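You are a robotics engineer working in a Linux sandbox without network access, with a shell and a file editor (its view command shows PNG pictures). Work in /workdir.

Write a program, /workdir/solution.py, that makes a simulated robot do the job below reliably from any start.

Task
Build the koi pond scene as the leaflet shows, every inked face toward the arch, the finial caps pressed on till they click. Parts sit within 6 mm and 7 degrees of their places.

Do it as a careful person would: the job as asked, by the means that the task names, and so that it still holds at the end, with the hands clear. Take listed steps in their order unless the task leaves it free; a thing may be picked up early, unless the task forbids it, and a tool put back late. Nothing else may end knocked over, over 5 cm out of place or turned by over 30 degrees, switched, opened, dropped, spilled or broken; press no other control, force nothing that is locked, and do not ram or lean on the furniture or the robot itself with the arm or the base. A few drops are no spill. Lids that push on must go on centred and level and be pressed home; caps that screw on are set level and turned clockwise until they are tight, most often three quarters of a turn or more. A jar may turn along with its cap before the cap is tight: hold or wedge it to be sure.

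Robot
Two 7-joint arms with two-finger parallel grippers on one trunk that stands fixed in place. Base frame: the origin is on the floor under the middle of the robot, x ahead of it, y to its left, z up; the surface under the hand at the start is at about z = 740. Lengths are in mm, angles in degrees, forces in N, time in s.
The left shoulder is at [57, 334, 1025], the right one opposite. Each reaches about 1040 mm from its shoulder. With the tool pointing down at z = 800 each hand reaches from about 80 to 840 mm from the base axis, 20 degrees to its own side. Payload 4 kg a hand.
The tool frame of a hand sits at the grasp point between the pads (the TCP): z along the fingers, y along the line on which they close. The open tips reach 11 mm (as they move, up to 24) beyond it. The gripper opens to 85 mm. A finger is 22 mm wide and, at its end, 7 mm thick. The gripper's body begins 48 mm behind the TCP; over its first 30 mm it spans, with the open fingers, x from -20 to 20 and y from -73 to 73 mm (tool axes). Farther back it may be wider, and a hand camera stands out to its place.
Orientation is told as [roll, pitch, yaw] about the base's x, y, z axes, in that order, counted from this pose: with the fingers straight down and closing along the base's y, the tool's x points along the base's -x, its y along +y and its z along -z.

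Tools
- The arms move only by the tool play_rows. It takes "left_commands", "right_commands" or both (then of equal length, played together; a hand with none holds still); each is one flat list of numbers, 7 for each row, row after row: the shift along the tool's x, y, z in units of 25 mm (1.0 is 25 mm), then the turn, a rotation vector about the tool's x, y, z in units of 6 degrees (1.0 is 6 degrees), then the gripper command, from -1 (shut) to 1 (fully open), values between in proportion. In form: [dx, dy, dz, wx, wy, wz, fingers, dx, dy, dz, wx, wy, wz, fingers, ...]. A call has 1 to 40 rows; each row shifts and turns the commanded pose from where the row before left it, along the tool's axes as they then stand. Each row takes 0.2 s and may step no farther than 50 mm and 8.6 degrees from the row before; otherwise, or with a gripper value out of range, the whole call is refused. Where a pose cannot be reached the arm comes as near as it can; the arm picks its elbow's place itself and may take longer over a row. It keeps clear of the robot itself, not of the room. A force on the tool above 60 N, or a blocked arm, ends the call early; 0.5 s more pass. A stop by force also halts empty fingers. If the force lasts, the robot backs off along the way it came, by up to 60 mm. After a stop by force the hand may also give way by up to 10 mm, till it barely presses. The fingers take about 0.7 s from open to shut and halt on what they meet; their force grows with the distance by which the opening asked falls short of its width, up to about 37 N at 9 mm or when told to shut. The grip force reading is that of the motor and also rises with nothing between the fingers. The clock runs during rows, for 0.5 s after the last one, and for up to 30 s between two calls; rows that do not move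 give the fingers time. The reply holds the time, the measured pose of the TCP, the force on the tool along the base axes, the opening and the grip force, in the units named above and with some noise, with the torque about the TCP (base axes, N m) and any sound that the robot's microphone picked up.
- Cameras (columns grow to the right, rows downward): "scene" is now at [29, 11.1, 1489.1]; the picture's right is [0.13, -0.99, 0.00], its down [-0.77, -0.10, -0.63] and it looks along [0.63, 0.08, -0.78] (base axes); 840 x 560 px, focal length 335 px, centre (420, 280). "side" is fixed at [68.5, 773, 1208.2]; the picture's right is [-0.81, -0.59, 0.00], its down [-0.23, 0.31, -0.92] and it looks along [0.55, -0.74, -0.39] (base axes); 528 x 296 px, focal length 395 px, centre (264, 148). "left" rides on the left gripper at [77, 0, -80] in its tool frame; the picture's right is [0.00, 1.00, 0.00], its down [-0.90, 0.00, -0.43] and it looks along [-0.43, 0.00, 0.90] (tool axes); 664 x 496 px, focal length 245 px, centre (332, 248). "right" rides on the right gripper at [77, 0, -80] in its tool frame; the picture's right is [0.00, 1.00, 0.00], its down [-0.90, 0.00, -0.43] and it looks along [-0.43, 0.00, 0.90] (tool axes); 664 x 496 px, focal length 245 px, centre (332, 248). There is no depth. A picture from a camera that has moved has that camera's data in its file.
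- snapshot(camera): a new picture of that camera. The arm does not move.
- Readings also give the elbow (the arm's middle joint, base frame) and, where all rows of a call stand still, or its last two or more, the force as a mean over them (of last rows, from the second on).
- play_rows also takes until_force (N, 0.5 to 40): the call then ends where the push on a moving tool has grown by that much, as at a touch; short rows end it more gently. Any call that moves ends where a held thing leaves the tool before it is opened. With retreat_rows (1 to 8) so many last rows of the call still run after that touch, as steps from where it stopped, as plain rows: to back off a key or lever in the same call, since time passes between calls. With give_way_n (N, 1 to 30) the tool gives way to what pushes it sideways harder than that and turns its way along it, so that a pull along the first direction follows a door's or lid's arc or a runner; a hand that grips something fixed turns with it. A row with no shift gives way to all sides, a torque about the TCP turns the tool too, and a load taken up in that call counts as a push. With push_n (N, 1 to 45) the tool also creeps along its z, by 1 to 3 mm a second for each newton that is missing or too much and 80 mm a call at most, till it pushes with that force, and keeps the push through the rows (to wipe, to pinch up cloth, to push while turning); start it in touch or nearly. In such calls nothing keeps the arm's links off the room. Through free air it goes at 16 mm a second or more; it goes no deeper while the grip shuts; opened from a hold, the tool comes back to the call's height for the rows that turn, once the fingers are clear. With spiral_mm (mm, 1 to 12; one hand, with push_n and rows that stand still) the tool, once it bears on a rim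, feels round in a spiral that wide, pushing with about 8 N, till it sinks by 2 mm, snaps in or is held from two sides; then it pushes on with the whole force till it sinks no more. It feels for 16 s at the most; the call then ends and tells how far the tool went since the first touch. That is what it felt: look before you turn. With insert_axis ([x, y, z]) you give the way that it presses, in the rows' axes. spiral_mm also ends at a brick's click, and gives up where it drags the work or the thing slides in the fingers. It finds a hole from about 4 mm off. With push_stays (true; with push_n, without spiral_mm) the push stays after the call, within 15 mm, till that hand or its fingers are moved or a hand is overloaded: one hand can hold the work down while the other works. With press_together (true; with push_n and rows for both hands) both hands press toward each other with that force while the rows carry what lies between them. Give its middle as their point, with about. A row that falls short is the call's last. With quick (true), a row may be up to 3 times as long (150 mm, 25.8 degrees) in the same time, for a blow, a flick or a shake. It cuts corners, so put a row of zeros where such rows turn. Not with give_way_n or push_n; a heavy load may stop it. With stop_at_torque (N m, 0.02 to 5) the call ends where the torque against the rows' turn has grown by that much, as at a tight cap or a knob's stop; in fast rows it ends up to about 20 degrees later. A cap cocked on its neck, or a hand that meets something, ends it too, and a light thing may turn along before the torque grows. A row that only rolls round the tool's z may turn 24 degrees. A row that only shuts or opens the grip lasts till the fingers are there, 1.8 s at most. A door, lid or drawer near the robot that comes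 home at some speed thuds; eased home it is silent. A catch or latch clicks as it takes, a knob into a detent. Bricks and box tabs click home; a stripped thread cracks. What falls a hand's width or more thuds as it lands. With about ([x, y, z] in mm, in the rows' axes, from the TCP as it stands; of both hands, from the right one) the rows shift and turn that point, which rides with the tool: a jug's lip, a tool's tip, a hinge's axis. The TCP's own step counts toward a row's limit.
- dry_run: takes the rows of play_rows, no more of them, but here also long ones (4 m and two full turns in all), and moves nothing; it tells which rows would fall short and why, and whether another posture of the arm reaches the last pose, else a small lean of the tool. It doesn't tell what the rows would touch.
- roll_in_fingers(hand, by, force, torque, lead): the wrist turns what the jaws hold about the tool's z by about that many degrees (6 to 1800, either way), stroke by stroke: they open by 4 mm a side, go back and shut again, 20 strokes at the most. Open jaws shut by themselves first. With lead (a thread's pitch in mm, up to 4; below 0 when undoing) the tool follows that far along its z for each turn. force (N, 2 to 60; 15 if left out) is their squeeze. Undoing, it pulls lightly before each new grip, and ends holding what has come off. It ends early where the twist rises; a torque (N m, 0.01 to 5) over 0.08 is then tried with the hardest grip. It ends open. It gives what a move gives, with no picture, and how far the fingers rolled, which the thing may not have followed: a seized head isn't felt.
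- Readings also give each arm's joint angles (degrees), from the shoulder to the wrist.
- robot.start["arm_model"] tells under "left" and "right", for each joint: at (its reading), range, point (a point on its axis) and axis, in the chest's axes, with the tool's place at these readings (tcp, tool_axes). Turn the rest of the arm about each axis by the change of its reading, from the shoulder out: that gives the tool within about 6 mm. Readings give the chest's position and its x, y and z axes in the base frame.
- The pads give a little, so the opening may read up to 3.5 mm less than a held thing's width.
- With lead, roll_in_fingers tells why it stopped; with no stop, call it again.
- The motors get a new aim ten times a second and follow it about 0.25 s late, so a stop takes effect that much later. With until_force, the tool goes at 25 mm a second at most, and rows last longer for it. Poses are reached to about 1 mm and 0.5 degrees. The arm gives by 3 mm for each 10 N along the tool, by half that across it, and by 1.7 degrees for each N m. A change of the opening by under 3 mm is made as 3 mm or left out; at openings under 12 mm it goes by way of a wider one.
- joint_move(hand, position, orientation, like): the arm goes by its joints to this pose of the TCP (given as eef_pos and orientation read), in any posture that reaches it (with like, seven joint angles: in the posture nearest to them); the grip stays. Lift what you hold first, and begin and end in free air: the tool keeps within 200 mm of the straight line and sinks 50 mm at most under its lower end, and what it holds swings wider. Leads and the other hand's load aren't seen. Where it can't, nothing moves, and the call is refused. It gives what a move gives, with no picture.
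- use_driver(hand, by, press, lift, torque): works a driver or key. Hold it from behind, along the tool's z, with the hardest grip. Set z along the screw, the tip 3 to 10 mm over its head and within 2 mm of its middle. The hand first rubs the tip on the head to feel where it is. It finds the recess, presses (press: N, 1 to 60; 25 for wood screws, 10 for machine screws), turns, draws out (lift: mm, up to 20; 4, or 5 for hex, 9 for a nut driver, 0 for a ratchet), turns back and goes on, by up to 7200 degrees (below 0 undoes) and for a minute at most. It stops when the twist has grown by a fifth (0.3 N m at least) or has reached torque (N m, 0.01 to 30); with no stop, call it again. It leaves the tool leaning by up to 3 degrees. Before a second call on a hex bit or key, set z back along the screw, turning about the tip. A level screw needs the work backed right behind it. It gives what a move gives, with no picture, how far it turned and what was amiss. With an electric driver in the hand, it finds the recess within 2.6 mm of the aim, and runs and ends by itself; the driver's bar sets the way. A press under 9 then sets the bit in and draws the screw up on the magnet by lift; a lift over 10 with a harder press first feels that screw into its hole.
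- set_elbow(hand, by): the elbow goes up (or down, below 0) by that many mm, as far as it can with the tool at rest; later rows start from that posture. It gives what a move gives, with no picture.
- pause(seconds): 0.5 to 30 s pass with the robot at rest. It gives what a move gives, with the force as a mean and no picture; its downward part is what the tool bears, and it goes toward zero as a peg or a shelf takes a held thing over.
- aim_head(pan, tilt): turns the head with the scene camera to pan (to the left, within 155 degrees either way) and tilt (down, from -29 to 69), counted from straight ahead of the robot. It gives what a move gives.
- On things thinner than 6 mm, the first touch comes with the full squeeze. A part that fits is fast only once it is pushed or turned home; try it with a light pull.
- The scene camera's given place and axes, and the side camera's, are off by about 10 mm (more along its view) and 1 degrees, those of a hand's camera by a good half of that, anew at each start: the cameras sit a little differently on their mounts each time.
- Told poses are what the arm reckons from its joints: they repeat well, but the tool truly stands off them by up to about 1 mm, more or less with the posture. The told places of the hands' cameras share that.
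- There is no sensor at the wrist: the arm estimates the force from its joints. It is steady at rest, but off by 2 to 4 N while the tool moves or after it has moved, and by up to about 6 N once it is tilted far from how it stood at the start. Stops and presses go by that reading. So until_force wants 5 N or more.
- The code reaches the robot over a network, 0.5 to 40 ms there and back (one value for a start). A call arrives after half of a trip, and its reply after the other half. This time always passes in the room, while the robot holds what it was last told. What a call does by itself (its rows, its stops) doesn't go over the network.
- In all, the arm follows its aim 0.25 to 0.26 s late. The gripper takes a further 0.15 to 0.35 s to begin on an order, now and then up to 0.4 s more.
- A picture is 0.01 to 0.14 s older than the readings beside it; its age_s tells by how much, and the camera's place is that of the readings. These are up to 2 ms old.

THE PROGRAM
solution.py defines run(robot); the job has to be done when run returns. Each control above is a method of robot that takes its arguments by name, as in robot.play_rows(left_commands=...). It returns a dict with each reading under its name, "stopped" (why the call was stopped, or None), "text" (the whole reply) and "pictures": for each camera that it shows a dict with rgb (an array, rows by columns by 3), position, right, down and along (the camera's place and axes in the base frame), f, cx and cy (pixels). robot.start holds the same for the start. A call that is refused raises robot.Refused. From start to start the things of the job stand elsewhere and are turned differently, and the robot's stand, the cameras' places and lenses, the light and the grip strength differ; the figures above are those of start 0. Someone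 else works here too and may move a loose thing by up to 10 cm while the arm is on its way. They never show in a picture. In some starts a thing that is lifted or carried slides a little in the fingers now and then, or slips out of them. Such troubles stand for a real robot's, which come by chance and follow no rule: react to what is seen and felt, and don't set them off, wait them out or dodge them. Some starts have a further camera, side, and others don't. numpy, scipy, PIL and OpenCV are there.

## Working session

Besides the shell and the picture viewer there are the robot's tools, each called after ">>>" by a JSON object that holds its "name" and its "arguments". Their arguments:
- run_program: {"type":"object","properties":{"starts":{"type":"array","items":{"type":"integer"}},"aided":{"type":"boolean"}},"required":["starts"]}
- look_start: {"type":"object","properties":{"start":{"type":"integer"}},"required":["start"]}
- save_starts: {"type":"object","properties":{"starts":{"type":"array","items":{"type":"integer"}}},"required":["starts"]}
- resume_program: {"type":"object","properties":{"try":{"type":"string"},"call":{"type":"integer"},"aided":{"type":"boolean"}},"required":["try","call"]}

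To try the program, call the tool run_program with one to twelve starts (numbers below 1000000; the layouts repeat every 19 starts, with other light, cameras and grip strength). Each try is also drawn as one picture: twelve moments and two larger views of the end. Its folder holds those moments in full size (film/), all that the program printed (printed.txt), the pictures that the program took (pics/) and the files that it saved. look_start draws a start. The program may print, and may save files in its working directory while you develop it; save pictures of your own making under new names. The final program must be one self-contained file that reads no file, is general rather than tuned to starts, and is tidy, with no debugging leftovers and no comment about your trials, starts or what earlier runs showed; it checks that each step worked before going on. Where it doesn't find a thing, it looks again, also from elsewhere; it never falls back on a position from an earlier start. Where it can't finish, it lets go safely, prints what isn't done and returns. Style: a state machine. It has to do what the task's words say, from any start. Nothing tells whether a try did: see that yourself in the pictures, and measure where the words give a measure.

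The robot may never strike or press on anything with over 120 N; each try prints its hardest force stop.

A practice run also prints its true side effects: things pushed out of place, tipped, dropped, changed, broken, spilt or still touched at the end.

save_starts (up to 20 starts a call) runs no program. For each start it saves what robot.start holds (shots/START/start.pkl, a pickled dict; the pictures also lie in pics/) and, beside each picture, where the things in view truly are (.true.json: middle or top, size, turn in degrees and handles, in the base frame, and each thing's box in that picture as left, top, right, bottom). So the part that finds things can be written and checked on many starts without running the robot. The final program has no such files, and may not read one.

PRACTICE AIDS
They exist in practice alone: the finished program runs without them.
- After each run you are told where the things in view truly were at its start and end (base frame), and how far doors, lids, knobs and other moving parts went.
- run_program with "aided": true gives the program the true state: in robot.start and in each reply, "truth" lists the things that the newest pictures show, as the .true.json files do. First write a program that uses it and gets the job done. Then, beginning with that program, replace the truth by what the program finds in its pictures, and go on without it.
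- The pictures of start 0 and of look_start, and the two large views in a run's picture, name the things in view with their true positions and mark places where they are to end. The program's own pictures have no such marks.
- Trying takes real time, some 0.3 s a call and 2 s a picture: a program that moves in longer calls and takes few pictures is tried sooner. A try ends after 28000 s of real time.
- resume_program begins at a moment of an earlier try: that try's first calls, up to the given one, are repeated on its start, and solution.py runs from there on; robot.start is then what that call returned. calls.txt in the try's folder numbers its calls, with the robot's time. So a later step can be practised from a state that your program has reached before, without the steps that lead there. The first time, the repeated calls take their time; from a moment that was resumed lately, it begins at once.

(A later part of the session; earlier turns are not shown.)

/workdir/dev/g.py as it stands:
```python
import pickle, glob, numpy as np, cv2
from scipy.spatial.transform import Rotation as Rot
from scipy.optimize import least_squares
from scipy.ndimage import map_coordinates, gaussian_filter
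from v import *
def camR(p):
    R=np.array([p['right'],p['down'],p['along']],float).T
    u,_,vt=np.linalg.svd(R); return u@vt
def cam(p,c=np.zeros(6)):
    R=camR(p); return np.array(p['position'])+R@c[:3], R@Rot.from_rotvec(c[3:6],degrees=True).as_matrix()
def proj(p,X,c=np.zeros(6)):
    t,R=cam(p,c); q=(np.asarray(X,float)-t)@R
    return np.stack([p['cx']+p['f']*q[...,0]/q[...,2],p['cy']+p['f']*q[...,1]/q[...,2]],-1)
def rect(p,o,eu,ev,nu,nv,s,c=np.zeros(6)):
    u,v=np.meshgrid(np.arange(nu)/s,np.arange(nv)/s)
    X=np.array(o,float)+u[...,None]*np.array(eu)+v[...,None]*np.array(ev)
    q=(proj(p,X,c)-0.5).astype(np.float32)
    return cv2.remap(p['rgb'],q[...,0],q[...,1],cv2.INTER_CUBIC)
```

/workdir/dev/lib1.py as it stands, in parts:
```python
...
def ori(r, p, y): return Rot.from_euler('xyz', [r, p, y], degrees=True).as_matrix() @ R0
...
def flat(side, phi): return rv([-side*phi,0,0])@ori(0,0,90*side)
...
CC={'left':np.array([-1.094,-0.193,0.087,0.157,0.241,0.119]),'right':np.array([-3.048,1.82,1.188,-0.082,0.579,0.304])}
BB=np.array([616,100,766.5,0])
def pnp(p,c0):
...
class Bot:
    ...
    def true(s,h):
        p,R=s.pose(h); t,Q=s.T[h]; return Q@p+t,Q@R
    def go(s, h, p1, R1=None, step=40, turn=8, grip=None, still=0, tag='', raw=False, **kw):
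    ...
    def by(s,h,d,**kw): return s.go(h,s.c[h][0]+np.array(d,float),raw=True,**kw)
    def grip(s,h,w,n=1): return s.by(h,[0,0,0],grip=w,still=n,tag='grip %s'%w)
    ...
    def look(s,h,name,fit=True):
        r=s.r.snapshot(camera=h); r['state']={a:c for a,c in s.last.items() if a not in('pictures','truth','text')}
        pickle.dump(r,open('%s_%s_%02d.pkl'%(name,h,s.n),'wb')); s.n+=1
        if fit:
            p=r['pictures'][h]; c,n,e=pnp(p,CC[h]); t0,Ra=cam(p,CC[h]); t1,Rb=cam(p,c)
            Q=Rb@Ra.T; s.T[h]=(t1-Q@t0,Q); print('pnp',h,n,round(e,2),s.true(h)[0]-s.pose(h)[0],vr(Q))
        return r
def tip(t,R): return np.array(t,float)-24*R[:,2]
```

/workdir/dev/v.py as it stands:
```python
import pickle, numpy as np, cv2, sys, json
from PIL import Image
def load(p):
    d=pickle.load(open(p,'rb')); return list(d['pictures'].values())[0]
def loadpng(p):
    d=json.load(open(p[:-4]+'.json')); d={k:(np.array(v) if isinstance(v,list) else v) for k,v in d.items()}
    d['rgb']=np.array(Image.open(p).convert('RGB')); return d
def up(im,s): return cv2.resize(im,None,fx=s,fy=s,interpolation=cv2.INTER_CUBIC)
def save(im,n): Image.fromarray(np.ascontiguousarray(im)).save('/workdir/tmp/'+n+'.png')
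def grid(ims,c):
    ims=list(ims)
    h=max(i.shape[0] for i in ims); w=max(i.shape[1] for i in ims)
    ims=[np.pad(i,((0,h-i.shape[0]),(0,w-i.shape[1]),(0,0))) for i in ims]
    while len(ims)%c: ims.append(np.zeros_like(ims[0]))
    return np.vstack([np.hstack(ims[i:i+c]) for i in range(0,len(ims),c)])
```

```bash
cd /workdir/dev; cut -c1-170 ../runs/006_start0/printed.txt | head -28; python -c "
from v import *
import glob
L=lambda r,i: load(glob.glob('../runs/%s_start0/*_%02d.pkl'%(r,i))[0])['rgb'][::-1,::-1]
save(grid([L('006',i) for i in (1,2,3,4)],2),'a')"
```

```text
             l t1 tip [ 429.44  299.86 1025.8 ] ori [-0.1, -0.1, -0.1] F [1.9, 0.5, 0.6] op 85.1 0.1 
             r t4 tip [624.56 -64.74 900.  ] ori [-0.1, -0.1, -90.1] F [-0.4, -1.2, -0.8] op 20.1 0.0 
pnp right 119 0.12 [ 1.53  0.78 -0.28] [-0.11  0.09  0.04]
             r t6 tip [625.18 -64.9  832.22] ori [0.0, 0.0, -89.9] F [-1.4, 0.5, -0.1] op 20.1 0.1 
grip 0       r t8 tip [625.23 -64.6  832.02] ori [0.1, 0.0, -89.9] F [-0.5, 0.0, -0.2] op 2.6 32.5 
lift         r t9 tip [624.76 -64.96 852.42] ori [0.1, 0.0, -89.9] F [-0.5, -0.1, 0.0] op 2.6 32.4 
lift         r t10 tip [624.33 -64.12 922.22] ori [0.0, 0.0, -89.9] F [-1.1, -0.3, 0.1] op 2.6 32.4 
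             r t12 tip [635.02  68.07 924.05] ori [0.2, 0.2, -90.1] F [-1.1, -0.8, 1.1] op 2.6 32.2 
             r t13 tip [634.97  68.03 853.45] ori [0.1, 0.2, -90.0] F [0.1, 0.5, -1.2] op 2.6 32.3 
pnp right 236 0.15 [ 1.52  0.84 -0.3 ] [0.16 0.11 0.03]
obs          l t17 tip [503.02 161.45 861.74] ori [-0.2, -40.1, -30.2] F [-1.6, -1.0, 0.2] op 85.1 0.1 
pnp left 217 0.19 [ 3.33 -0.58  1.74] [-0.08 -0.12 -0.4 ]
             r t19 tip [635.01  68.46 849.5 ] ori [0.1, 0.1, -90.0] F [0.3, 0.2, 0.1] op 2.6 33.1 
pnp right 234 0.14 [ 1.43  0.38 -0.84] [0.14 0.15 0.04]
pnp left 212 0.19 [ 3.21 -0.66  1.87] [-0.02 -0.1  -0.31]
[0, 0]       r t22 tip [634.98  68.41 835.66] ori [0.1, 0.1, -90.0] F [-0.7, -0.2, -0.3] op 2.6 32.4 
[0.5, 0]     r t26 tip [634.78  68.31 836.06] ori [0.1, 0.1, -90.0] F [-1.6, -0.6, 0.7] op 2.6 32.6 
[-0.5, 0]    r t29 tip [634.82  68.35 835.86] ori [0.2, 0.2, -90.0] F [0.0, -0.3, 0.7] op 2.6 32.7 
[1, 0]       r t33 tip [635.77  68.21 834.96] ori [0.1, 0.1, -90.0] F [-0.4, -0.2, 0.4] op 2.6 32.2 
[-1, 0]      r t35 tip [633.45  68.52 847.76] ori [0.2, 0.2, -90.0] F [-0.4, -0.6, 0.8] op 2.6 32.9 stopped in row 3 (right hand): the force on the to
[1.5, 0]     r t38 tip [637.15  67.77 847.75] ori [0.2, -0.4, -90.0] F [-0.8, -0.5, 0.9] op 2.6 32.3 stopped in row 5 (right hand): the force on the to
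[-1.5, 0]    r t40 tip [632.65  68.07 847.87] ori [0.2, -0.4, -90.0] F [-0.6, 0.3, 0.7] op 2.6 32.2 stopped in row 5 (right hand): the force on the to
[2, 0]       r t43 tip [637.21  68.08 847.85] ori [0.1, 0.1, -90.0] F [-0.7, 0.1, 0.1] op 2.6 32.5 stopped in row 5 (right hand): the force on the to
[-2, 0]      r t45 tip [633.11  67.78 847.86] ori [0.1, 0.1, -90.0] F [-0.4, -0.2, 0.6] op 2.6 32.9 stopped in row 5 (right hand): the force on the to
[0, 1]       r t48 tip [635.22  69.2  835.56] ori [0.2, -0.4, -90.0] F [0.5, 0.1, 0.6] op 2.6 31.9 
[0, -1]      r t51 tip [634.81  66.67 847.66] ori [0.1, -0.4, -90.0] F [-1.4, -0.6, 0.3] op 2.6 32.2 stopped in row 5 (right hand): the force on the to
[0, 2]       r t54 tip [635.15  70.17 847.66] ori [0.2, -0.4, -90.0] F [-0.6, 0.4, 1.0] op 2.6 32.4 stopped in row 5 (right hand): the force on the to
[0, -2]      r t56 tip [635.01  66.34 847.95] ori [0.1, 0.0, -90.0] F [-0.4, -0.6, 0.3] op 2.6 32.2 stopped in row 5 (right hand): the force on the to
```

View /workdir/tmp/a.png

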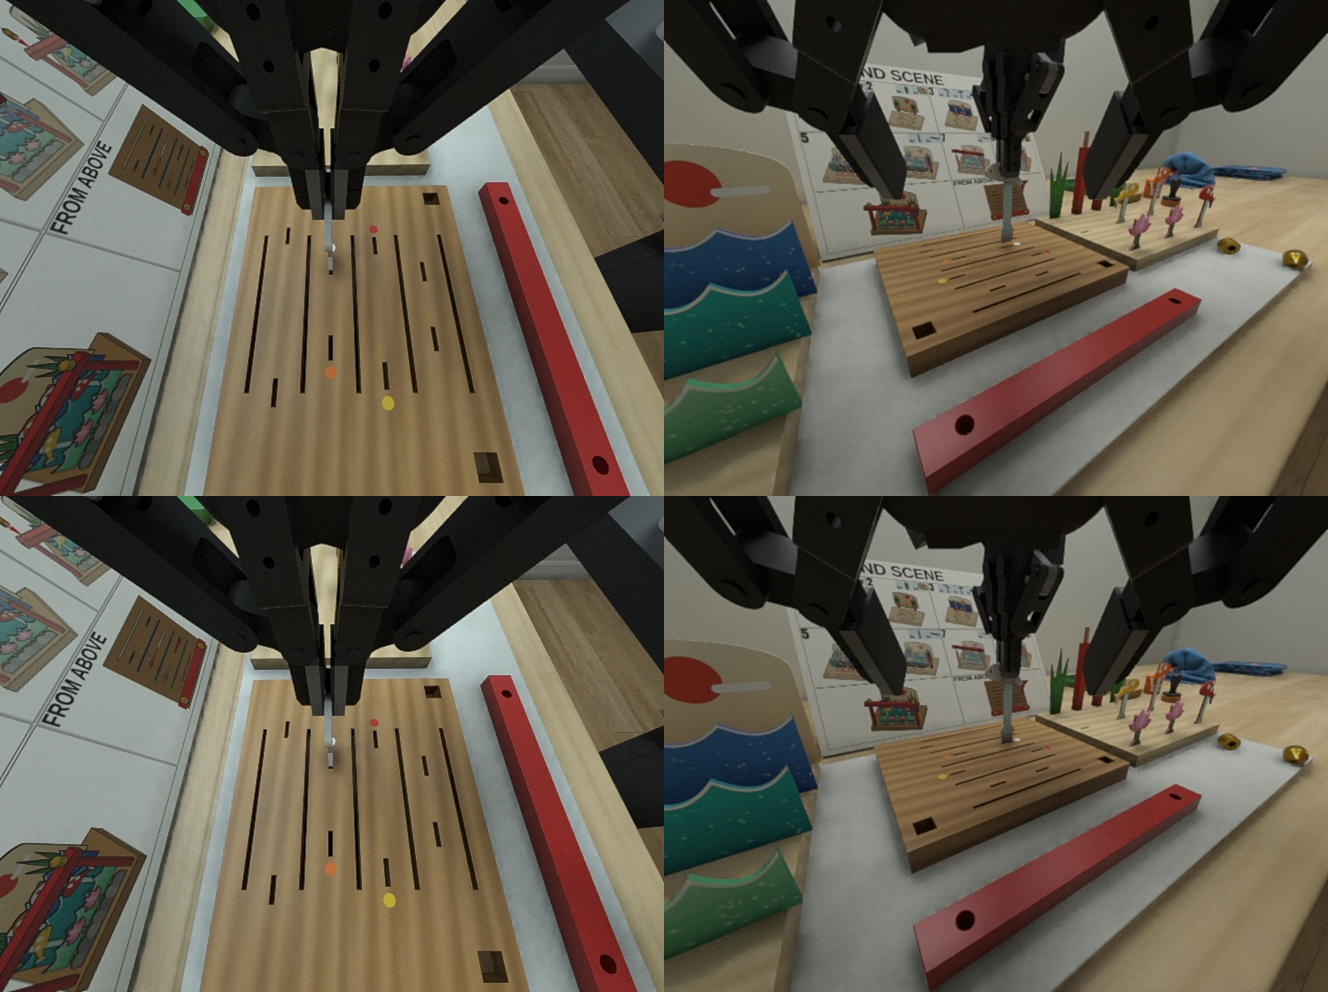

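```bash
cd /workdir; python -c "
import json,glob
f=sorted(glob.glob('shots/0/pics/*scene*.true.json')+glob.glob('shots/0/*scene*.true.json'))[0]
d=json.load(open(f))
for t in (d if isinstance(d,list) else d['things']): print({k:v for k,v in t.items() if k!='box'})
"; cd dev; cat > rr.py <<'E'
from lib1 import *
from g import rect,load,save,grid,glob,cv2
L=lambda r,i: load(glob.glob('../runs/%s_start0/*_%02d.pkl'%(r,i))[0])
save(grid([L('003',i)['rgb'][::-1,::-1] for i in (15,16,17,22,23,24)],3),'a')
E
python rr.py
```

```text
{'name': 'sky panel', 'centre': [700.0, 355.0, 822.0], 'size': [172.0, 3.0, 139.0], 'yaw': -90.0, 'tilt': 0, 'foot_top_z': [752.0, 892.0]}
{'name': 'reed cutout', 'centre': [700.0, -75.0, 813.0], 'size': [35.0, 3.0, 122.0], 'yaw': -90.0, 'tilt': 0, 'foot_top_z': [752.0, 874.0]}
{'name': 'reed cutout', 'centre': [700.0, -235.0, 813.0], 'size': [35.0, 3.0, 122.0], 'yaw': -90.0, 'tilt': 0, 'foot_top_z': [752.0, 874.0]}
{'name': 'wave panel', 'centre': [640.0, 355.0, 794.0], 'size': [172.0, 3.0, 84.0], 'yaw': -90.0, 'tilt': 0, 'foot_top_z': [752.0, 836.0]}
{'name': 'koi cutout', 'centre': [625.0, -235.0, 801.0], 'size': [58.0, 3.0, 96.0], 'yaw': -90.0, 'tilt': 0, 'foot_top_z': [752.0, 849.0]}
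{'name': 'koi cutout', 'centre': [625.0, -65.0, 801.0], 'size': [58.0, 3.0, 96.0], 'yaw': -90.0, 'tilt': 0, 'foot_top_z': [752.0, 849.0]}
{'name': 'wave panel', 'centre': [580.0, 355.0, 786.0], 'size': [172.0, 3.0, 66.0], 'yaw': -90.0, 'tilt': 0, 'foot_top_z': [752.0, 819.0]}
{'name': 'koi cutout', 'centre': [625.0, -150.0, 792.0], 'size': [57.0, 3.0, 78.0], 'yaw': -90.0, 'tilt': 0, 'foot_top_z': [752.0, 831.0]}
{'name': 'koi cutout', 'centre': [550.0, -235.0, 792.0], 'size': [57.0, 3.0, 78.0], 'yaw': -90.0, 'tilt': 0, 'foot_top_z': [752.0, 831.0]}
{'name': 'wave panel', 'centre': [520.0, 355.0, 778.0], 'size': [172.0, 3.0, 50.0], 'yaw': -90.0, 'tilt': 0, 'foot_top_z': [752.0, 803.0]}
{'name': 'lily cutout', 'centre': [550.0, -70.0, 782.0], 'size': [44.0, 3.0, 60.0], 'yaw': -90.0, 'tilt': 0, 'foot_top_z': [752.0, 812.0]}
{'name': 'lily cutout', 'centre': [550.0, -150.0, 782.0], 'size': [44.0, 3.0, 60.0], 'yaw': -90.0, 'tilt': 0, 'foot_top_z': [752.0, 812.0]}
{'name': 'pebble panel', 'centre': [460.0, 355.0, 771.0], 'size': [161.0, 3.0, 38.0], 'yaw': -90.0, 'tilt': 0, 'foot_top_z': [752.0, 790.0]}
{'name': 'arch post', 'centre': [700.0, -128.0, 829.0], 'size': [14.0, 14.0, 154.0], 'yaw': -90.0, 'tilt': 0, 'foot_top_z': [752.0, 906.0]}
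{'name': 'arch post', 'centre': [700.0, -182.0, 829.0], 'size': [14.0, 14.0, 154.0], 'yaw': -90.0, 'tilt': 0, 'foot_top_z': [752.0, 906.0]}
{'name': 'arch beam', 'centre': [468.0, 100.0, 757.0], 'size': [244.0, 22.0, 16.0], 'yaw': -90.0, 'tilt': 0, 'foot_top_z': [749.0, 765.0]}
```

View /workdir/tmp/a.png

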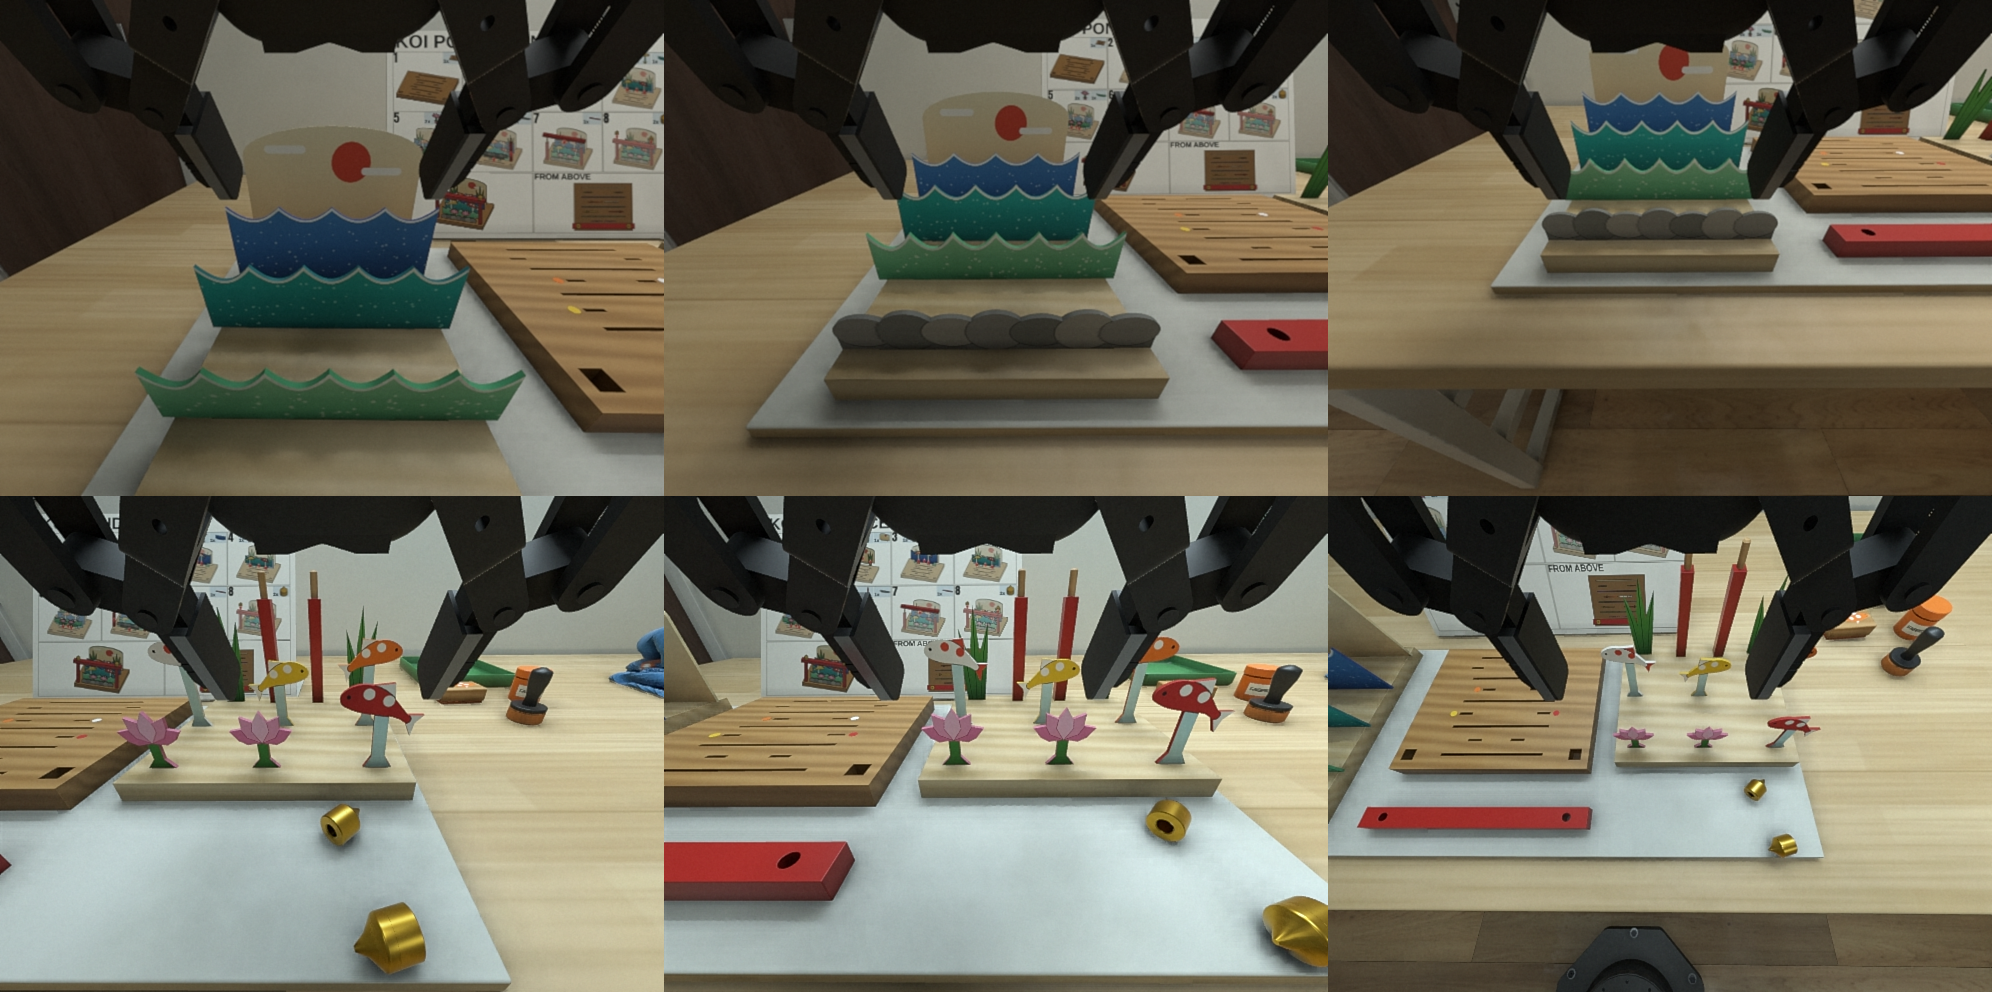

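```bash
cd /workdir/dev; sed -i 's/BB=np.array(\[616,100,766.5,0\])/BB=np.array([615,100,767.,0])/' lib1.py; cat > e6.py <<'E'
B=BB[:3]
# name, hand, rack xy, slot xy, grip (y,H), phi
JOBS=[('reedL','right',(85,-335),(57,60),(0,58),40),('reedR','right',(85,-175),(57,-60),(0,64),12),
('sky','left',(85,255),(76,0),(0,100),30),('blue','left',(25,255),(38,0),(72,46),50),
('orange','right',(10,-335),(19,32),(0,67),25),('white','right',(10,-165),(19,-32),(0,67),10),
('teal','left',(-35,255),(0,0),(72,30),50),('yellow','right',(10,-250),(-19,50),(0,49),25),('red','right',(-65,-335),(-19,-50),(0,49),10),
('green','left',(-95,255),(-38,0),(70,17),55),('lilyL','right',(-65,-250),(-57,26),(0,28),20),('lilyR','right',(-65,-170),(-57,-26),(0,28),10),
('pebble','left',(-155,255),(-76,0),(64,10),20),('postL','right',(85,-282),(-76,99),(0,85),25),('postR','right',(85,-228),(-76,-99),(0,85),10)]
PARK={'left':([430,330,1000],ori(0,-20,0)),'right':([430,-150,1000],ori(0,-20,0))}
def run(robot):
    b=Bot(robot)
    b.go('left',*PARK['left'],tag=None); b.go('right',*PARK['right'],tag=None)
    for name,h,rk,sl,g,phi in JOBS:
        o='left' if h=='right' else 'right'; sd=1 if h=='left' else -1; R=flat(sd,phi)
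        print('==',name)
        P=B+[rk[0],rk[1]+g[0],g[1]-2]; S=B+[sl[0],sl[1]+g[0],g[1]]
        b.T[h]=(np.array([.5,.6,0]) if h=='right' else np.array([1,0,1.]),np.eye(3))
        up=P-60*R[:,2]
        b.go(h,tip([up[0],up[1],max(up[2],930)],R),R,grip=30 if 'post' in name else 20,tag=None)
        b.go(h,tip(up,R),R,tag=None)
        b.look(h,name+'_pre',fit=False)
        b.go(h,tip(P,R),R,step=15,tag=None); b.grip(h,0,2)
        b.by(h,[0,0,20],step=7,tag=None)
        lift={'reedL':165,'reedR':30,'sky':35,'postL':165,'postR':165}.get(name,115 if h=='right' else 35)
        if name=='sky': b.go(h,tip([S[0],P[1],S[2]+lift],R),R,tag=None)
        elif h=='left': 
            b.go(h,tip([P[0],P[1],S[2]+90],R),R,tag=None); b.go(h,tip([S[0],P[1],S[2]+90],R),R,tag=None); lift=90
        else: b.go(h,tip([P[0],P[1],S[2]+lift],R),R,tag=None); b.go(h,tip([S[0],P[1],S[2]+lift],R),R,tag=None)
        b.go(h,tip(S+[0,0,lift],R),R,tag=None); b.go(h,tip(S+[0,0,28],R),R,step=20,tag='hover')
        b.look(h,name+'_hover')
        b.go(o,B+[sl[0]-125,sl[1]-sd*45,110],ori(0,-40,sd*20),tag=None); b.look(o,name+'_obs')
        for d in ([0,0,0],[1.3,0,0],[-1.3,0,0],[0,1.5,0],[0,-1.5,0]):
            b.go(h,tip(S+[d[0],d[1],17],R),R,step=3,tag=None)
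            b.go(h,tip(S+[d[0],d[1],-2],R),R,step=2,until_force=6,tag=str(d))
            p,Q=b.true(h)
            if (p+24*Q[:,2])[2]<S[2]+6: break
        b.grip(h,26 if 'post' in name else 12,2)
        b.go(h,tip(S-60*R[:,2],R),R,step=15,tag=None)
        b.look(o,name+'_done',fit=False)
        b.go(o,*PARK[o],tag=None)
        b.by(h,[0,0,max(0,960-b.c[h][0][2])],tag=None)
        if h=='left' or name in('reedR','white','red','lilyR','postR'): b.go(h,*PARK[h],tag=None)
E
cat lib1.py e6.py > ../solution.py
```

```text
(no output)
```

>>> {"name": "run_program", "arguments": {"starts": [0]}}

```text
start 0: the program ran to its end; ended at 512 s after 361 calls; force stops 0; side effects: none; picture: runs/007_start0/film.png
truly, at the start (base frame, mm): sky panel middle [700.0, 355.0, 822.0], turned -90.0 degrees; reed cutout middle [700.0, -75.0, 813.0], turned -90.0 degrees; reed cutout middle [700.0, -235.0, 813.0], turned -90.0 degrees; wave panel middle [640.0, 355.0, 794.0], turned -90.0 degrees; koi cutout middle [625.0, -235.0, 801.0], turned -90.0 degrees; koi cutout middle [625.0, -65.0, 801.0], turned -90.0 degrees; wave panel middle [580.0, 355.0, 786.0], turned -90.0 degrees; koi cutout middle [625.0, -150.0, 792.0], turned -90.0 degrees; koi cutout middle [550.0, -235.0, 792.0], turned -90.0 degrees; wave panel middle [520.0, 355.0, 778.0], turned -90.0 degrees; lily cutout middle [550.0, -70.0, 782.0], turned -90.0 degrees; lily cutout middle [550.0, -150.0, 782.0], turned -90.0 degrees; pebble panel middle [460.0, 355.0, 771.0], turned -90.0 degrees; arch post middle [700.0, -128.0, 829.0], turned -90.0 degrees; arch post middle [700.0, -182.0, 829.0], turned -90.0 degrees; arch beam middle [468.0, 100.0, 757.0], turned -90.0 degrees
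truly, at the end (base frame, mm): sky panel middle [692.0, 100.0, 825.0], turned -90.0 degrees; reed cutout middle [673.0, 42.0, 816.0], turned -90.0 degrees; reed cutout middle [673.0, 162.0, 816.0], turned -90.0 degrees; wave panel middle [657.0, 98.0, 805.0], turned -90.0 degrees; koi cutout middle [646.0, 178.0, 770.0], turned -22.0 degrees; koi cutout middle [635.0, 69.0, 804.0], turned -90.0 degrees; wave panel middle [616.0, 101.0, 789.0], turned -90.0 degrees; koi cutout middle [597.0, 151.0, 795.0], turned -90.0 degrees; koi cutout middle [597.0, 51.0, 795.0], turned -90.0 degrees; wave panel middle [578.0, 98.0, 789.0], turned -90.0 degrees; lily cutout middle [559.0, 76.0, 785.0], turned -90.0 degrees; lily cutout middle [559.0, 128.0, 785.0], turned -90.0 degrees; pebble panel middle [540.0, 100.0, 782.0], turned -90.0 degrees; arch post middle [540.0, 2.0, 832.0], turned -90.0 degrees; arch post middle [541.0, 200.0, 832.0], turned -90.0 degrees; arch beam middle [468.0, 100.0, 757.0], turned -90.0 degrees
opped in row 4 (left hand): the force on the too
grip 12      l t426 tip [540.35 162.17 792.89] ori [-1.4, 19.6, 89.1] F [0.4, 0.7, 1.3] op 11.9 0.1 
== postL
grip 0       r t441 tip [ 698.87 -181.96  847.55] ori [0.1, 25.0, -90.7] F [1.8, -1.0, -0.4] op 13.9 36.5 
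hover        r t449 tip [539.99 199.78 879.17] ori [-0.4, 25.1, -90.9] F [-0.8, -0.4, 0.2] op 13.9 37.1 
pnp right 23 0.11 [ 0.21 -2.29  1.71] [0.41 0.73 0.36]
pnp left 24 0.1 [ 1.51 -0.68  1.4 ] [-0.13 -0.53 -0.31]
[0, 0, 0]    r t454 tip [539.46 199.96 866.18] ori [0.2, 24.6, -90.6] F [0.1, 0.1, 0.8] op 13.9 36.6 stopped in row 5 (right hand): the force on the to
[1.3, 0, 0]  r t457 tip [540.63 199.2  866.08] ori [0.7, 24.7, -90.4] F [-0.8, -0.1, 0.2] op 13.9 36.6 stopped in row 5 (right hand): the force on the to
[-1.3, 0, 0] r t459 tip [537.34 199.35 866.3 ] ori [1.0, 24.6, -89.7] F [-0.9, -0.9, 0.1] op 13.9 37.0 stopped in row 5 (right hand): the force on the to
[0, 1.5, 0]  r t462 tip [539.64 199.96 866.28] ori [1.0, 24.6, -89.7] F [-0.9, 0.3, -0.1] op 13.9 36.7 stopped in row 5 (right hand): the force on the to
[0, -1.5, 0] r t465 tip [539.08 198.09 852.09] ori [0.5, 24.7, -90.4] F [0.0, 0.0, 3.8] op 13.9 36.5 
grip 26      r t467 tip [538.8  196.91 850.2 ] ori [0.6, 24.2, -90.4] F [-0.6, -0.9, -0.1] op 25.7 0.0 
== postR
grip 0       r t477 tip [ 698.51 -129.42  850.45] ori [0.2, 9.8, -90.4] F [2.0, 0.2, -0.2] op 13.9 36.5 
hover        r t486 tip [537.74   1.29 880.85] ori [-0.2, 9.8, -90.4] F [0.0, 0.5, 0.4] op 13.9 37.0 
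pnp right 44 0.23 [-0.18 -2.5   0.47] [0.7  0.18 0.25]
pnp left 24 0.1 [-2.2  -1.87  1.85] [-0.21 -0.8  -0.07]
[0, 0, 0]    r t492 tip [538.46   1.23 867.87] ori [-0.1, 9.3, -90.4] F [-0.5, -0.9, 0.6] op 13.9 36.6 stopped in row 4 (right hand): the force on the to
[1.3, 0, 0]  r t494 tip [539.63   0.88 867.77] ori [0.3, 9.4, -90.4] F [-0.7, -0.3, 0.3] op 13.9 37.3 stopped in row 4 (right hand): the force on the to
[-1.3, 0, 0] r t496 tip [537.73   1.27 867.78] ori [0.3, 9.4, -90.4] F [-1.1, -0.9, 0.6] op 13.9 36.6 stopped in row 4 (right hand): the force on the to
[0, 1.5, 0]  r t498 tip [538.99   2.57 867.96] ori [0.3, 8.9, -89.9] F [-0.9, -0.3, -0.5] op 13.9 37.0 stopped in row 4 (right hand): the force on the to
[0, -1.5, 0] r t502 tip [539.38  -0.69 853.84] ori [-0.2, 9.3, -90.4] F [-0.6, -0.5, 0.7] op 13.9 36.7 stopped in row 10 (right hand): the force on the t
grip 26      r t504 tip [539.38  -0.69 853.84] ori [-0.2, 9.3, -90.4] F [-0.6, -0.2, 0.2] op 25.7 0.0
```

```bash
cd /workdir/dev; cut -c1-135 ../runs/007_start0/printed.txt | head -120
```

```text
== reedL
grip 0       r t10 tip [ 700.03 -234.28  823.1 ] ori [-0.1, 40.3, -89.9] F [-1.7, -0.5, -0.2] op 2.6 31.8 
hover        r t18 tip [671.67 160.96 854.54] ori [0.0, 40.1, -89.9] F [-1.2, -0.2, 0.1] op 2.6 31.9 
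pnp right 90 0.13 [ 0.32 -0.57 -0.88] [0.34 0.1  0.2 ]
pnp left 213 0.12 [ 1.1  -0.42  3.25] [ 0.21  0.02 -0.1 ]
[0, 0, 0]    r t25 tip [671.76 160.53 825.23] ori [0.0, 40.0, -89.9] F [-1.0, -1.4, 1.9] op 2.6 31.5 
grip 12      r t26 tip [671.22 161.28 823.3 ] ori [0.0, 39.5, -89.8] F [-1.2, -0.7, -0.6] op 11.9 0.1 
== reedR
grip 0       r t37 tip [699.99 -73.81 829.62] ori [0.0, 12.0, -89.9] F [-0.2, -0.2, -0.5] op 2.6 32.0 
hover        r t41 tip [671.29  41.69 859.32] ori [0.0, 12.0, -89.9] F [0.2, 0.0, -0.4] op 2.6 31.8 
pnp right 250 0.19 [ 0.13 -0.08  0.09] [0.22 0.06 0.07]
pnp left 234 0.15 [ 0.76 -1.2   2.21] [ 0.1  -0.17 -0.15]
[0, 0, 0]    r t48 tip [671.96  41.4  832.43] ori [0.0, 12.0, -89.9] F [-1.2, -1.0, 4.5] op 2.6 32.4 
grip 12      r t50 tip [671.96  41.3  832.43] ori [0.0, 12.0, -89.9] F [-0.4, -0.2, 0.5] op 11.9 0.1 
== sky
grip 0       l t66 tip [700.66 353.7  864.52] ori [-0.2, 30.0, 89.9] F [2.5, -1.9, 0.9] op 2.6 31.4 
hover        l t70 tip [690.37  99.96 894.54] ori [0.3, 30.1, 90.0] F [-0.7, -1.3, 0.1] op 3.3 31.2 
pnp left 199 0.11 [-1.7   2.32  0.93] [ 0.07 -0.1  -0.08]
pnp right 221 0.16 [-0.72 -0.11 -0.38] [ 0.07 -0.13 -0.06]
[0, 0, 0]    l t77 tip [691.18  99.61 881.12] ori [0.3, 30.4, 89.9] F [-0.5, -0.7, 0.7] op 3.3 32.2 stopped in row 6 (left hand): the f
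[1.3, 0, 0]  l t79 tip [692.42 100.29 881.32] ori [-0.1, 29.9, 90.2] F [0.2, -0.9, 1.6] op 3.3 31.5 stopped in row 5 (left hand): the f
[-1.3, 0, 0] l t82 tip [689.87  99.99 881.11] ori [0.4, 29.9, 90.5] F [0.9, -0.5, 1.5] op 3.3 31.5 stopped in row 6 (left hand): the fo
[0, 1.5, 0]  l t85 tip [690.56 100.57 867.63] ori [-0.1, 30.0, 89.8] F [-0.7, 0.7, 3.0] op 3.3 31.5 
grip 12      l t87 tip [690.26 100.67 865.53] ori [-0.1, 30.0, 89.8] F [-0.2, -0.2, -0.1] op 11.9 0.0 
== blue
grip 0       l t103 tip [641.38 427.84 810.74] ori [-0.5, 49.9, 89.6] F [1.6, -0.6, 0.3] op 2.6 31.9 
hover        l t109 tip [652.55 171.94 841.04] ori [-0.1, 49.9, 89.7] F [-1.4, -1.6, 0.1] op 2.6 31.3 
pnp left 178 0.09 [-0.88  1.16  0.97] [ 0.15 -0.1  -0.21]
pnp right 192 0.13 [-0.43  0.77 -0.09] [-0.1   0.25 -0.2 ]
[0, 0, 0]    l t116 tip [653.54 172.75 821.45] ori [0.0, 50.8, 89.8] F [-0.8, -0.9, -0.4] op 2.6 32.3 stopped in row 8 (left hand): the
[1.3, 0, 0]  l t119 tip [653.66 172.48 815.19] ori [0.2, 50.0, 90.4] F [-1.9, -1.7, -0.3] op 2.6 32.2 stopped in row 10 (left hand): th
grip 12      l t121 tip [653.65 171.41 815.13] ori [0.3, 49.5, 90.5] F [-1.6, -0.6, -0.3] op 11.9 0.1 
== orange
grip 0       r t138 tip [ 624.73 -232.22  830.17] ori [0.2, 25.1, -89.7] F [-0.1, 0.1, -0.2] op 2.6 32.3 
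hover        r t145 tip [633.75 134.26 862.  ] ori [0.2, 25.3, -89.8] F [-0.2, -0.4, -0.1] op 2.6 32.7 
pnp right 98 0.14 [ 0.26 -0.8  -0.05] [0.41 0.01 0.11]
pnp left 140 0.13 [ 0.5  -1.04  2.33] [-0.02 -0.72 -0.26]
[0, 0, 0]    r t152 tip [633.16 134.36 850.31] ori [0.2, 25.2, -89.7] F [-1.4, -1.3, 1.1] op 2.6 32.4 stopped in row 5 (right hand): th
[1.3, 0, 0]  r t154 tip [636.39 132.08 850.62] ori [0.3, 24.2, -90.2] F [-1.0, -0.8, 0.5] op 2.6 32.4 stopped in row 4 (right hand): th
[-1.3, 0, 0] r t156 tip [631.94 132.33 850.39] ori [-0.4, 24.6, -90.4] F [0.3, -1.1, 0.4] op 2.6 32.3 stopped in row 5 (right hand): th
[0, 1.5, 0]  r t159 tip [634.16 133.57 850.32] ori [0.2, 24.7, -89.7] F [-0.6, -0.5, -0.2] op 2.6 32.2 stopped in row 5 (right hand): t
[0, -1.5, 0] r t161 tip [634.22 130.13 850.78] ori [0.1, 24.6, -90.2] F [-1.0, -0.5, 1.1] op 2.6 32.1 stopped in row 5 (right hand): th
grip 12      r t162 tip [634.22 130.13 850.78] ori [0.1, 24.6, -90.2] F [-0.7, -0.3, 0.1] op 11.9 0.1 
== white
grip 0       r t172 tip [624.2  -64.87 831.76] ori [0.0, 9.9, -90.0] F [1.1, -0.9, -0.8] op 2.6 32.7 
hover        r t178 tip [633.27  67.63 862.36] ori [-0.1, 9.9, -90.1] F [-0.3, 0.4, -0.2] op 2.6 32.0 
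pnp right 157 0.2 [ 0.33 -0.22 -0.27] [0.31 0.12 0.04]
pnp left 151 0.13 [ 0.05 -1.33  2.22] [-0.04 -0.67 -0.24]
[0, 0, 0]    r t184 tip [633.01  68.31 847.72] ori [-0.1, 9.9, -90.1] F [-0.3, 0.4, 0.8] op 2.6 32.8 stopped in row 6 (right hand): the
[1.3, 0, 0]  r t188 tip [634.9   68.02 834.38] ori [0.2, 9.5, -90.0] F [-2.1, -0.9, 4.4] op 2.6 32.3 
grip 12      r t189 tip [635.4   67.93 832.18] ori [0.2, 9.5, -90.0] F [0.0, 0.9, 0.0] op 11.9 0.1 
== teal
grip 0       l t206 tip [580.03 425.02 798.45] ori [-1.1, 49.6, 89.6] F [4.1, -2.1, -0.2] op 3.3 32.4 
hover        l t212 tip [614.29 170.22 826.25] ori [-0.3, 49.6, 90.2] F [-0.3, -1.7, 0.2] op 2.6 32.7 
pnp left 128 0.09 [-1.19  0.96  0.74] [ 0.16 -0.12 -0.27]
pnp right 152 0.14 [-1.5   0.22 -0.38] [-0.01 -0.31 -0.18]
[0, 0, 0]    l t218 tip [614.29 170.39 806.63] ori [-0.5, 49.9, 90.3] F [-0.2, -2.6, 2.0] op 2.6 32.3 stopped in row 7 (left hand): the
[1.3, 0, 0]  l t220 tip [616.59 173.43 814.38] ori [0.7, 50.0, 90.6] F [0.2, -0.5, 0.5] op 2.6 32.3 stopped in row 3 (left hand): the f
[-1.3, 0, 0] l t223 tip [614.61 171.59 806.54] ori [-0.2, 49.9, 90.4] F [0.6, -1.1, 1.2] op 3.3 32.7 stopped in row 6 (left hand): the 
[0, 1.5, 0]  l t225 tip [614.95 173.35 814.37] ori [0.3, 50.3, 90.6] F [0.4, -1.0, 1.6] op 2.6 33.1 stopped in row 4 (left hand): the f
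[0, -1.5, 0] l t228 tip [615.08 170.93 807.1 ] ori [0.1, 50.1, 90.1] F [-0.5, -1.3, 1.7] op 2.6 32.3 stopped in row 7 (left hand): the 
grip 12      l t229 tip [614.55 170.83 807.1 ] ori [0.1, 50.1, 90.0] F [-1.3, -1.7, 0.9] op 11.9 0.0 
== yellow
grip 0       r t246 tip [ 624.68 -150.26  814.85] ori [0.1, 25.0, -90.2] F [0.4, -0.9, -0.3] op 2.6 32.3 
hover        r t254 tip [596.04 149.43 843.5 ] ori [0.2, 24.7, -90.3] F [-0.2, -0.6, 0.1] op 2.6 32.3 
pnp right 60 0.13 [-0.11 -1.83 -0.24] [0.47 0.12 0.22]
pnp left 101 0.25 [ 0.27 -2.4   1.15] [-0.17 -1.08 -0.33]
[0, 0, 0]    r t263 tip [596.3  148.84 817.58] ori [0.3, 24.3, -90.2] F [-0.1, 0.6, 1.2] op 2.6 32.5 stopped in row 10 (right hand): th
grip 12      r t264 tip [596.3  148.84 817.58] ori [0.3, 24.3, -90.2] F [-0.1, 0.4, 0.7] op 11.9 0.0 
== red
grip 0       r t276 tip [ 549.69 -234.93  813.96] ori [-0.1, 10.0, -90.4] F [-0.4, -0.6, -0.6] op 2.6 32.2 
hover        r t283 tip [595.63  50.33 843.86] ori [0.0, 9.9, -90.4] F [-0.6, -0.5, 0.1] op 2.6 32.2 
pnp right 108 0.16 [ 0.16 -1.03 -0.37] [0.04 0.16 0.17]
pnp left 106 0.16 [-0.61 -3.17  2.2 ] [ 0.   -0.77 -0.15]
[0, 0, 0]    r t291 tip [596.43  50.26 816.57] ori [0.0, 9.7, -90.4] F [-0.6, -3.1, 4.1] op 2.6 32.2 
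grip 12      r t293 tip [596.32  50.31 816.66] ori [0.0, 9.6, -90.3] F [0.5, -0.2, 0.5] op 11.9 0.0 
== green
grip 0       l t310 tip [520.95 425.34 781.83] ori [-0.2, 55.0, 89.9] F [1.1, -0.4, -0.9] op 2.6 32.3 
hover        l t316 tip [577.02 169.74 811.43] ori [0.2, 55.0, 90.0] F [0.2, -1.1, 0.6] op 2.6 32.3 
pnp left 96 0.09 [-1.49  0.24  1.27] [ 0.08 -0.17 -0.19]
pnp right 115 0.17 [-1.09 -1.19 -0.64] [ 0.09 -0.23 -0.01]
[0, 0, 0]    l t323 tip [577.15 170.58 785.6 ] ori [0.2, 55.6, 90.2] F [0.3, 0.0, 1.0] op 2.6 32.1 stopped in row 10 (left hand): the f
grip 12      l t325 tip [577.14 169.6  785.52] ori [0.3, 55.1, 90.3] F [0.5, -0.4, -0.7] op 11.9 0.1 
== lilyL
grip 0       r t340 tip [ 549.4  -149.37  792.12] ori [-0.1, 19.8, -90.3] F [2.0, -0.8, -0.1] op 3.3 32.6 
hover        r t349 tip [558.57 126.69 822.4 ] ori [-0.2, 19.7, -90.4] F [0.2, -0.2, -0.8] op 2.6 33.2 
pnp right 42 0.15 [ 0.15 -1.48 -0.29] [0.13 0.24 0.19]
pnp left 64 0.25 [-2.39 -2.36  0.18] [-0.18 -1.93 -0.01]
[0, 0, 0]    r t359 tip [558.34 126.59 794.42] ori [-0.3, 19.6, -90.4] F [-1.7, -3.0, 3.4] op 2.6 32.2 
grip 12      r t361 tip [558.18 126.52 794.33] ori [-0.2, 19.7, -90.4] F [-0.8, 0.1, -1.0] op 11.9 0.0 
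== lilyR
grip 0       r t372 tip [549.73 -68.41 792.25] ori [-0.2, 9.8, -90.2] F [2.0, 0.2, -0.4] op 2.6 33.1 
hover        r t380 tip [558.04  75.59 822.65] ori [-0.2, 9.8, -90.3] F [0.3, -1.0, 0.6] op 2.6 32.1 
pnp right 63 0.12 [-0.08 -1.86 -0.76] [ 0.5  -0.    0.12]
pnp left 64 0.17 [-0.38 -2.95  2.47] [-0.1  -0.57  0.05]
[0, 0, 0]    r t386 tip [557.87  75.81 794.42] ori [0.1, 9.4, -90.3] F [1.3, -0.1, 2.9] op 2.6 32.7 
grip 12      r t388 tip [557.14  76.23 792.02] ori [-0.2, 9.4, -90.3] F [-0.6, 0.7, -0.9] op 11.9 0.1 
== pebble
grip 0       l t403 tip [459.76 418.09 777.68] ori [0.1, 19.5, 90.0] F [0.8, 0.0, -0.8] op 3.3 32.6 
hover        l t411 tip [538.67 163.69 805.28] ori [0.3, 19.5, 90.0] F [0.3, 0.6, 0.7] op 2.6 31.8 
pnp left 31 0.28 [-1.98  0.42  1.18] [0.09 0.89 0.64]
pnp right 85 0.19 [-1.91 -0.12  0.83] [-0.19  0.3  -0.18]
[0, 0, 0]    l t417 tip [538.77 162.65 794.31] ori [-0.7, 19.6, 89.1] F [-1.2, -0.5, -0.1] op 2.6 32.6 stopped in row 3 (left hand): th
[1.3, 0, 0]  l t418 tip [539.7  163.67 794.27] ori [-0.8, 20.1, 89.1] F [-0.9, -0.6, 0.5] op 2.6 31.8 stopped in row 3 (left hand): the
[-1.3, 0, 0] l t420 tip [537.31 164.02 792.55] ori [-1.2, 20.4, 88.9] F [-0.5, -0.4, 0.8] op 3.3 31.7 stopped in row 4 (left hand): the
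[0, 1.5, 0]  l t423 tip [538.33 165.96 792.89] ori [-0.5, 20.1, 89.1] F [-2.5, -0.4, 1.7] op 3.3 31.7 stopped in row 4 (left hand): the
[0, -1.5, 0] l t425 tip [538.84 163.12 792.72] ori [-0.6, 19.7, 89.4] F [-3.3, 1.5, 2.1] op 3.3 32.1 stopped in row 4 (left hand): the 
grip 12      l t426 tip [540.35 162.17 792.89] ori [-1.4, 19.6, 89.1] F [0.4, 0.7, 1.3] op 11.9 0.1 
== postL
grip 0       r t441 tip [ 698.87 -181.96  847.55] ori [0.1, 25.0, -90.7] F [1.8, -1.0, -0.4] op 13.9 36.5 
hover        r t449 tip [539.99 199.78 879.17] ori [-0.4, 25.1, -90.9] F [-0.8, -0.4, 0.2] op 13.9 37.1 
pnp right 23 0.11 [ 0.21 -2.29  1.71] [0.41 0.73 0.36]
pnp left 24 0.1 [ 1.51 -0.68  1.4 ] [-0.13 -0.53 -0.31]
[0, 0, 0]    r t454 tip [539.46 199.96 866.18] ori [0.2, 24.6, -90.6] F [0.1, 0.1, 0.8] op 13.9 36.6 stopped in row 5 (right hand): the
[1.3, 0, 0]  r t457 tip [540.63 199.2  866.08] ori [0.7, 24.7, -90.4] F [-0.8, -0.1, 0.2] op 13.9 36.6 stopped in row 5 (right hand): t
[-1.3, 0, 0] r t459 tip [537.34 199.35 866.3 ] ori [1.0, 24.6, -89.7] F [-0.9, -0.9, 0.1] op 13.9 37.0 stopped in row 5 (right hand): t
[0, 1.5, 0]  r t462 tip [539.64 199.96 866.28] ori [1.0, 24.6, -89.7] F [-0.9, 0.3, -0.1] op 13.9 36.7 stopped in row 5 (right hand): t
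[0, -1.5, 0] r t465 tip [539.08 198.09 852.09] ori [0.5, 24.7, -90.4] F [0.0, 0.0, 3.8] op 13.9 36.5 
grip 26      r t467 tip [538.8  196.91 850.2 ] ori [0.6, 24.2, -90.4] F [-0.6, -0.9, -0.1] op 25.7 0.0 
== postR
```

View /workdir/runs/007_start0/film.png

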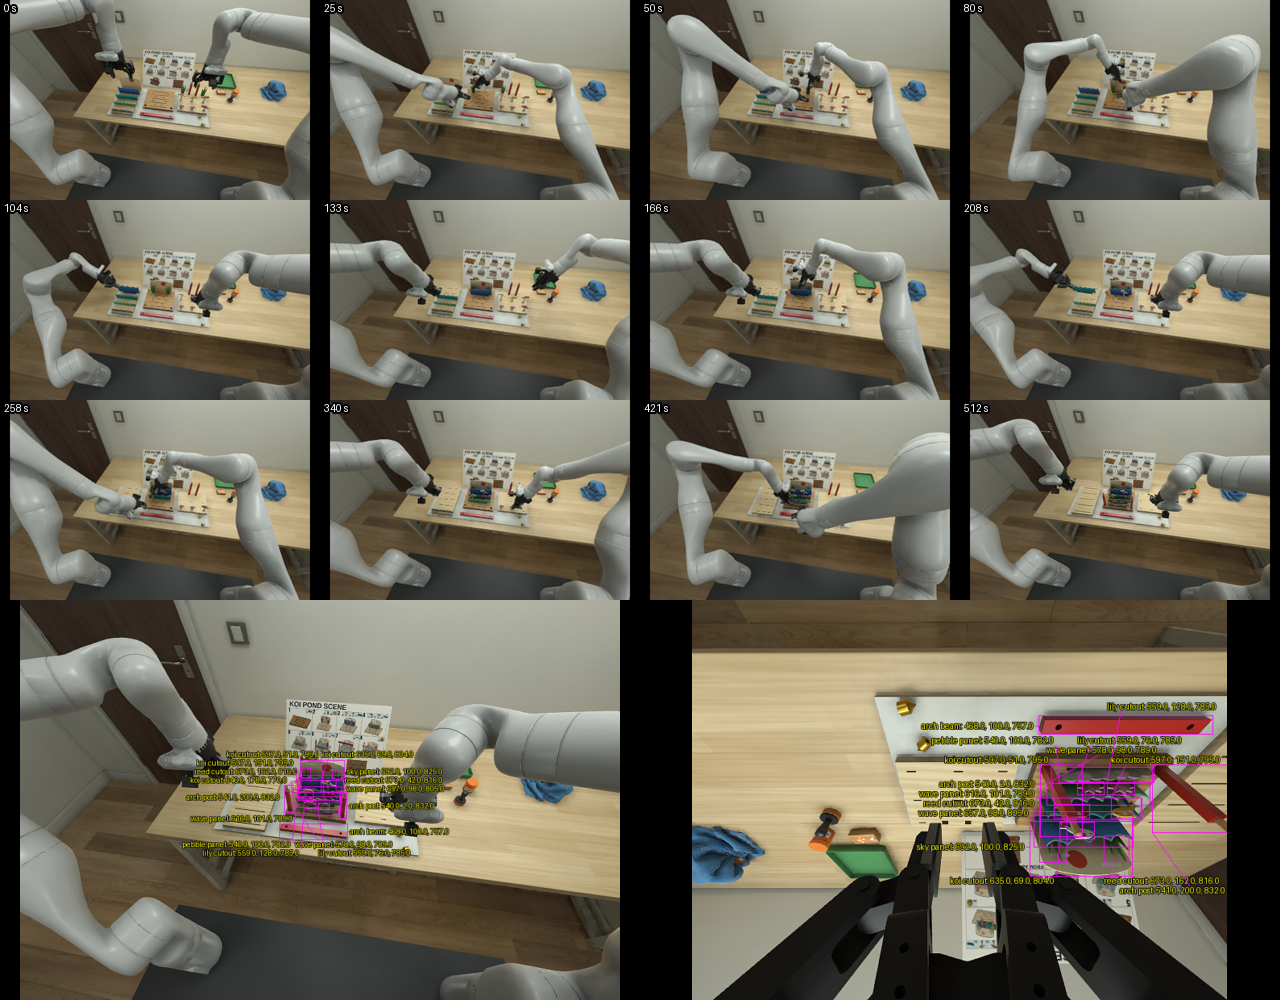

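```bash
cd /workdir/dev; python -c "
from v import *
import glob
L=lambda n: load(glob.glob('../runs/007_start0/%s_*.pkl'%n)[0])['rgb'][::-1,::-1]
save(grid([L(n+'_obs') for n in ('reedL','sky','blue','orange','teal','yellow','green','lilyL','pebble','postL','postR')]+[L('postR_done')],3),'a')
save(grid([L(n+'_hover') for n in ('reedL','sky','blue','orange','teal','yellow','green','lilyL','pebble','postL','postR')]+[L('postR_pre')],3),'b')"
```

```text
(no output)
```

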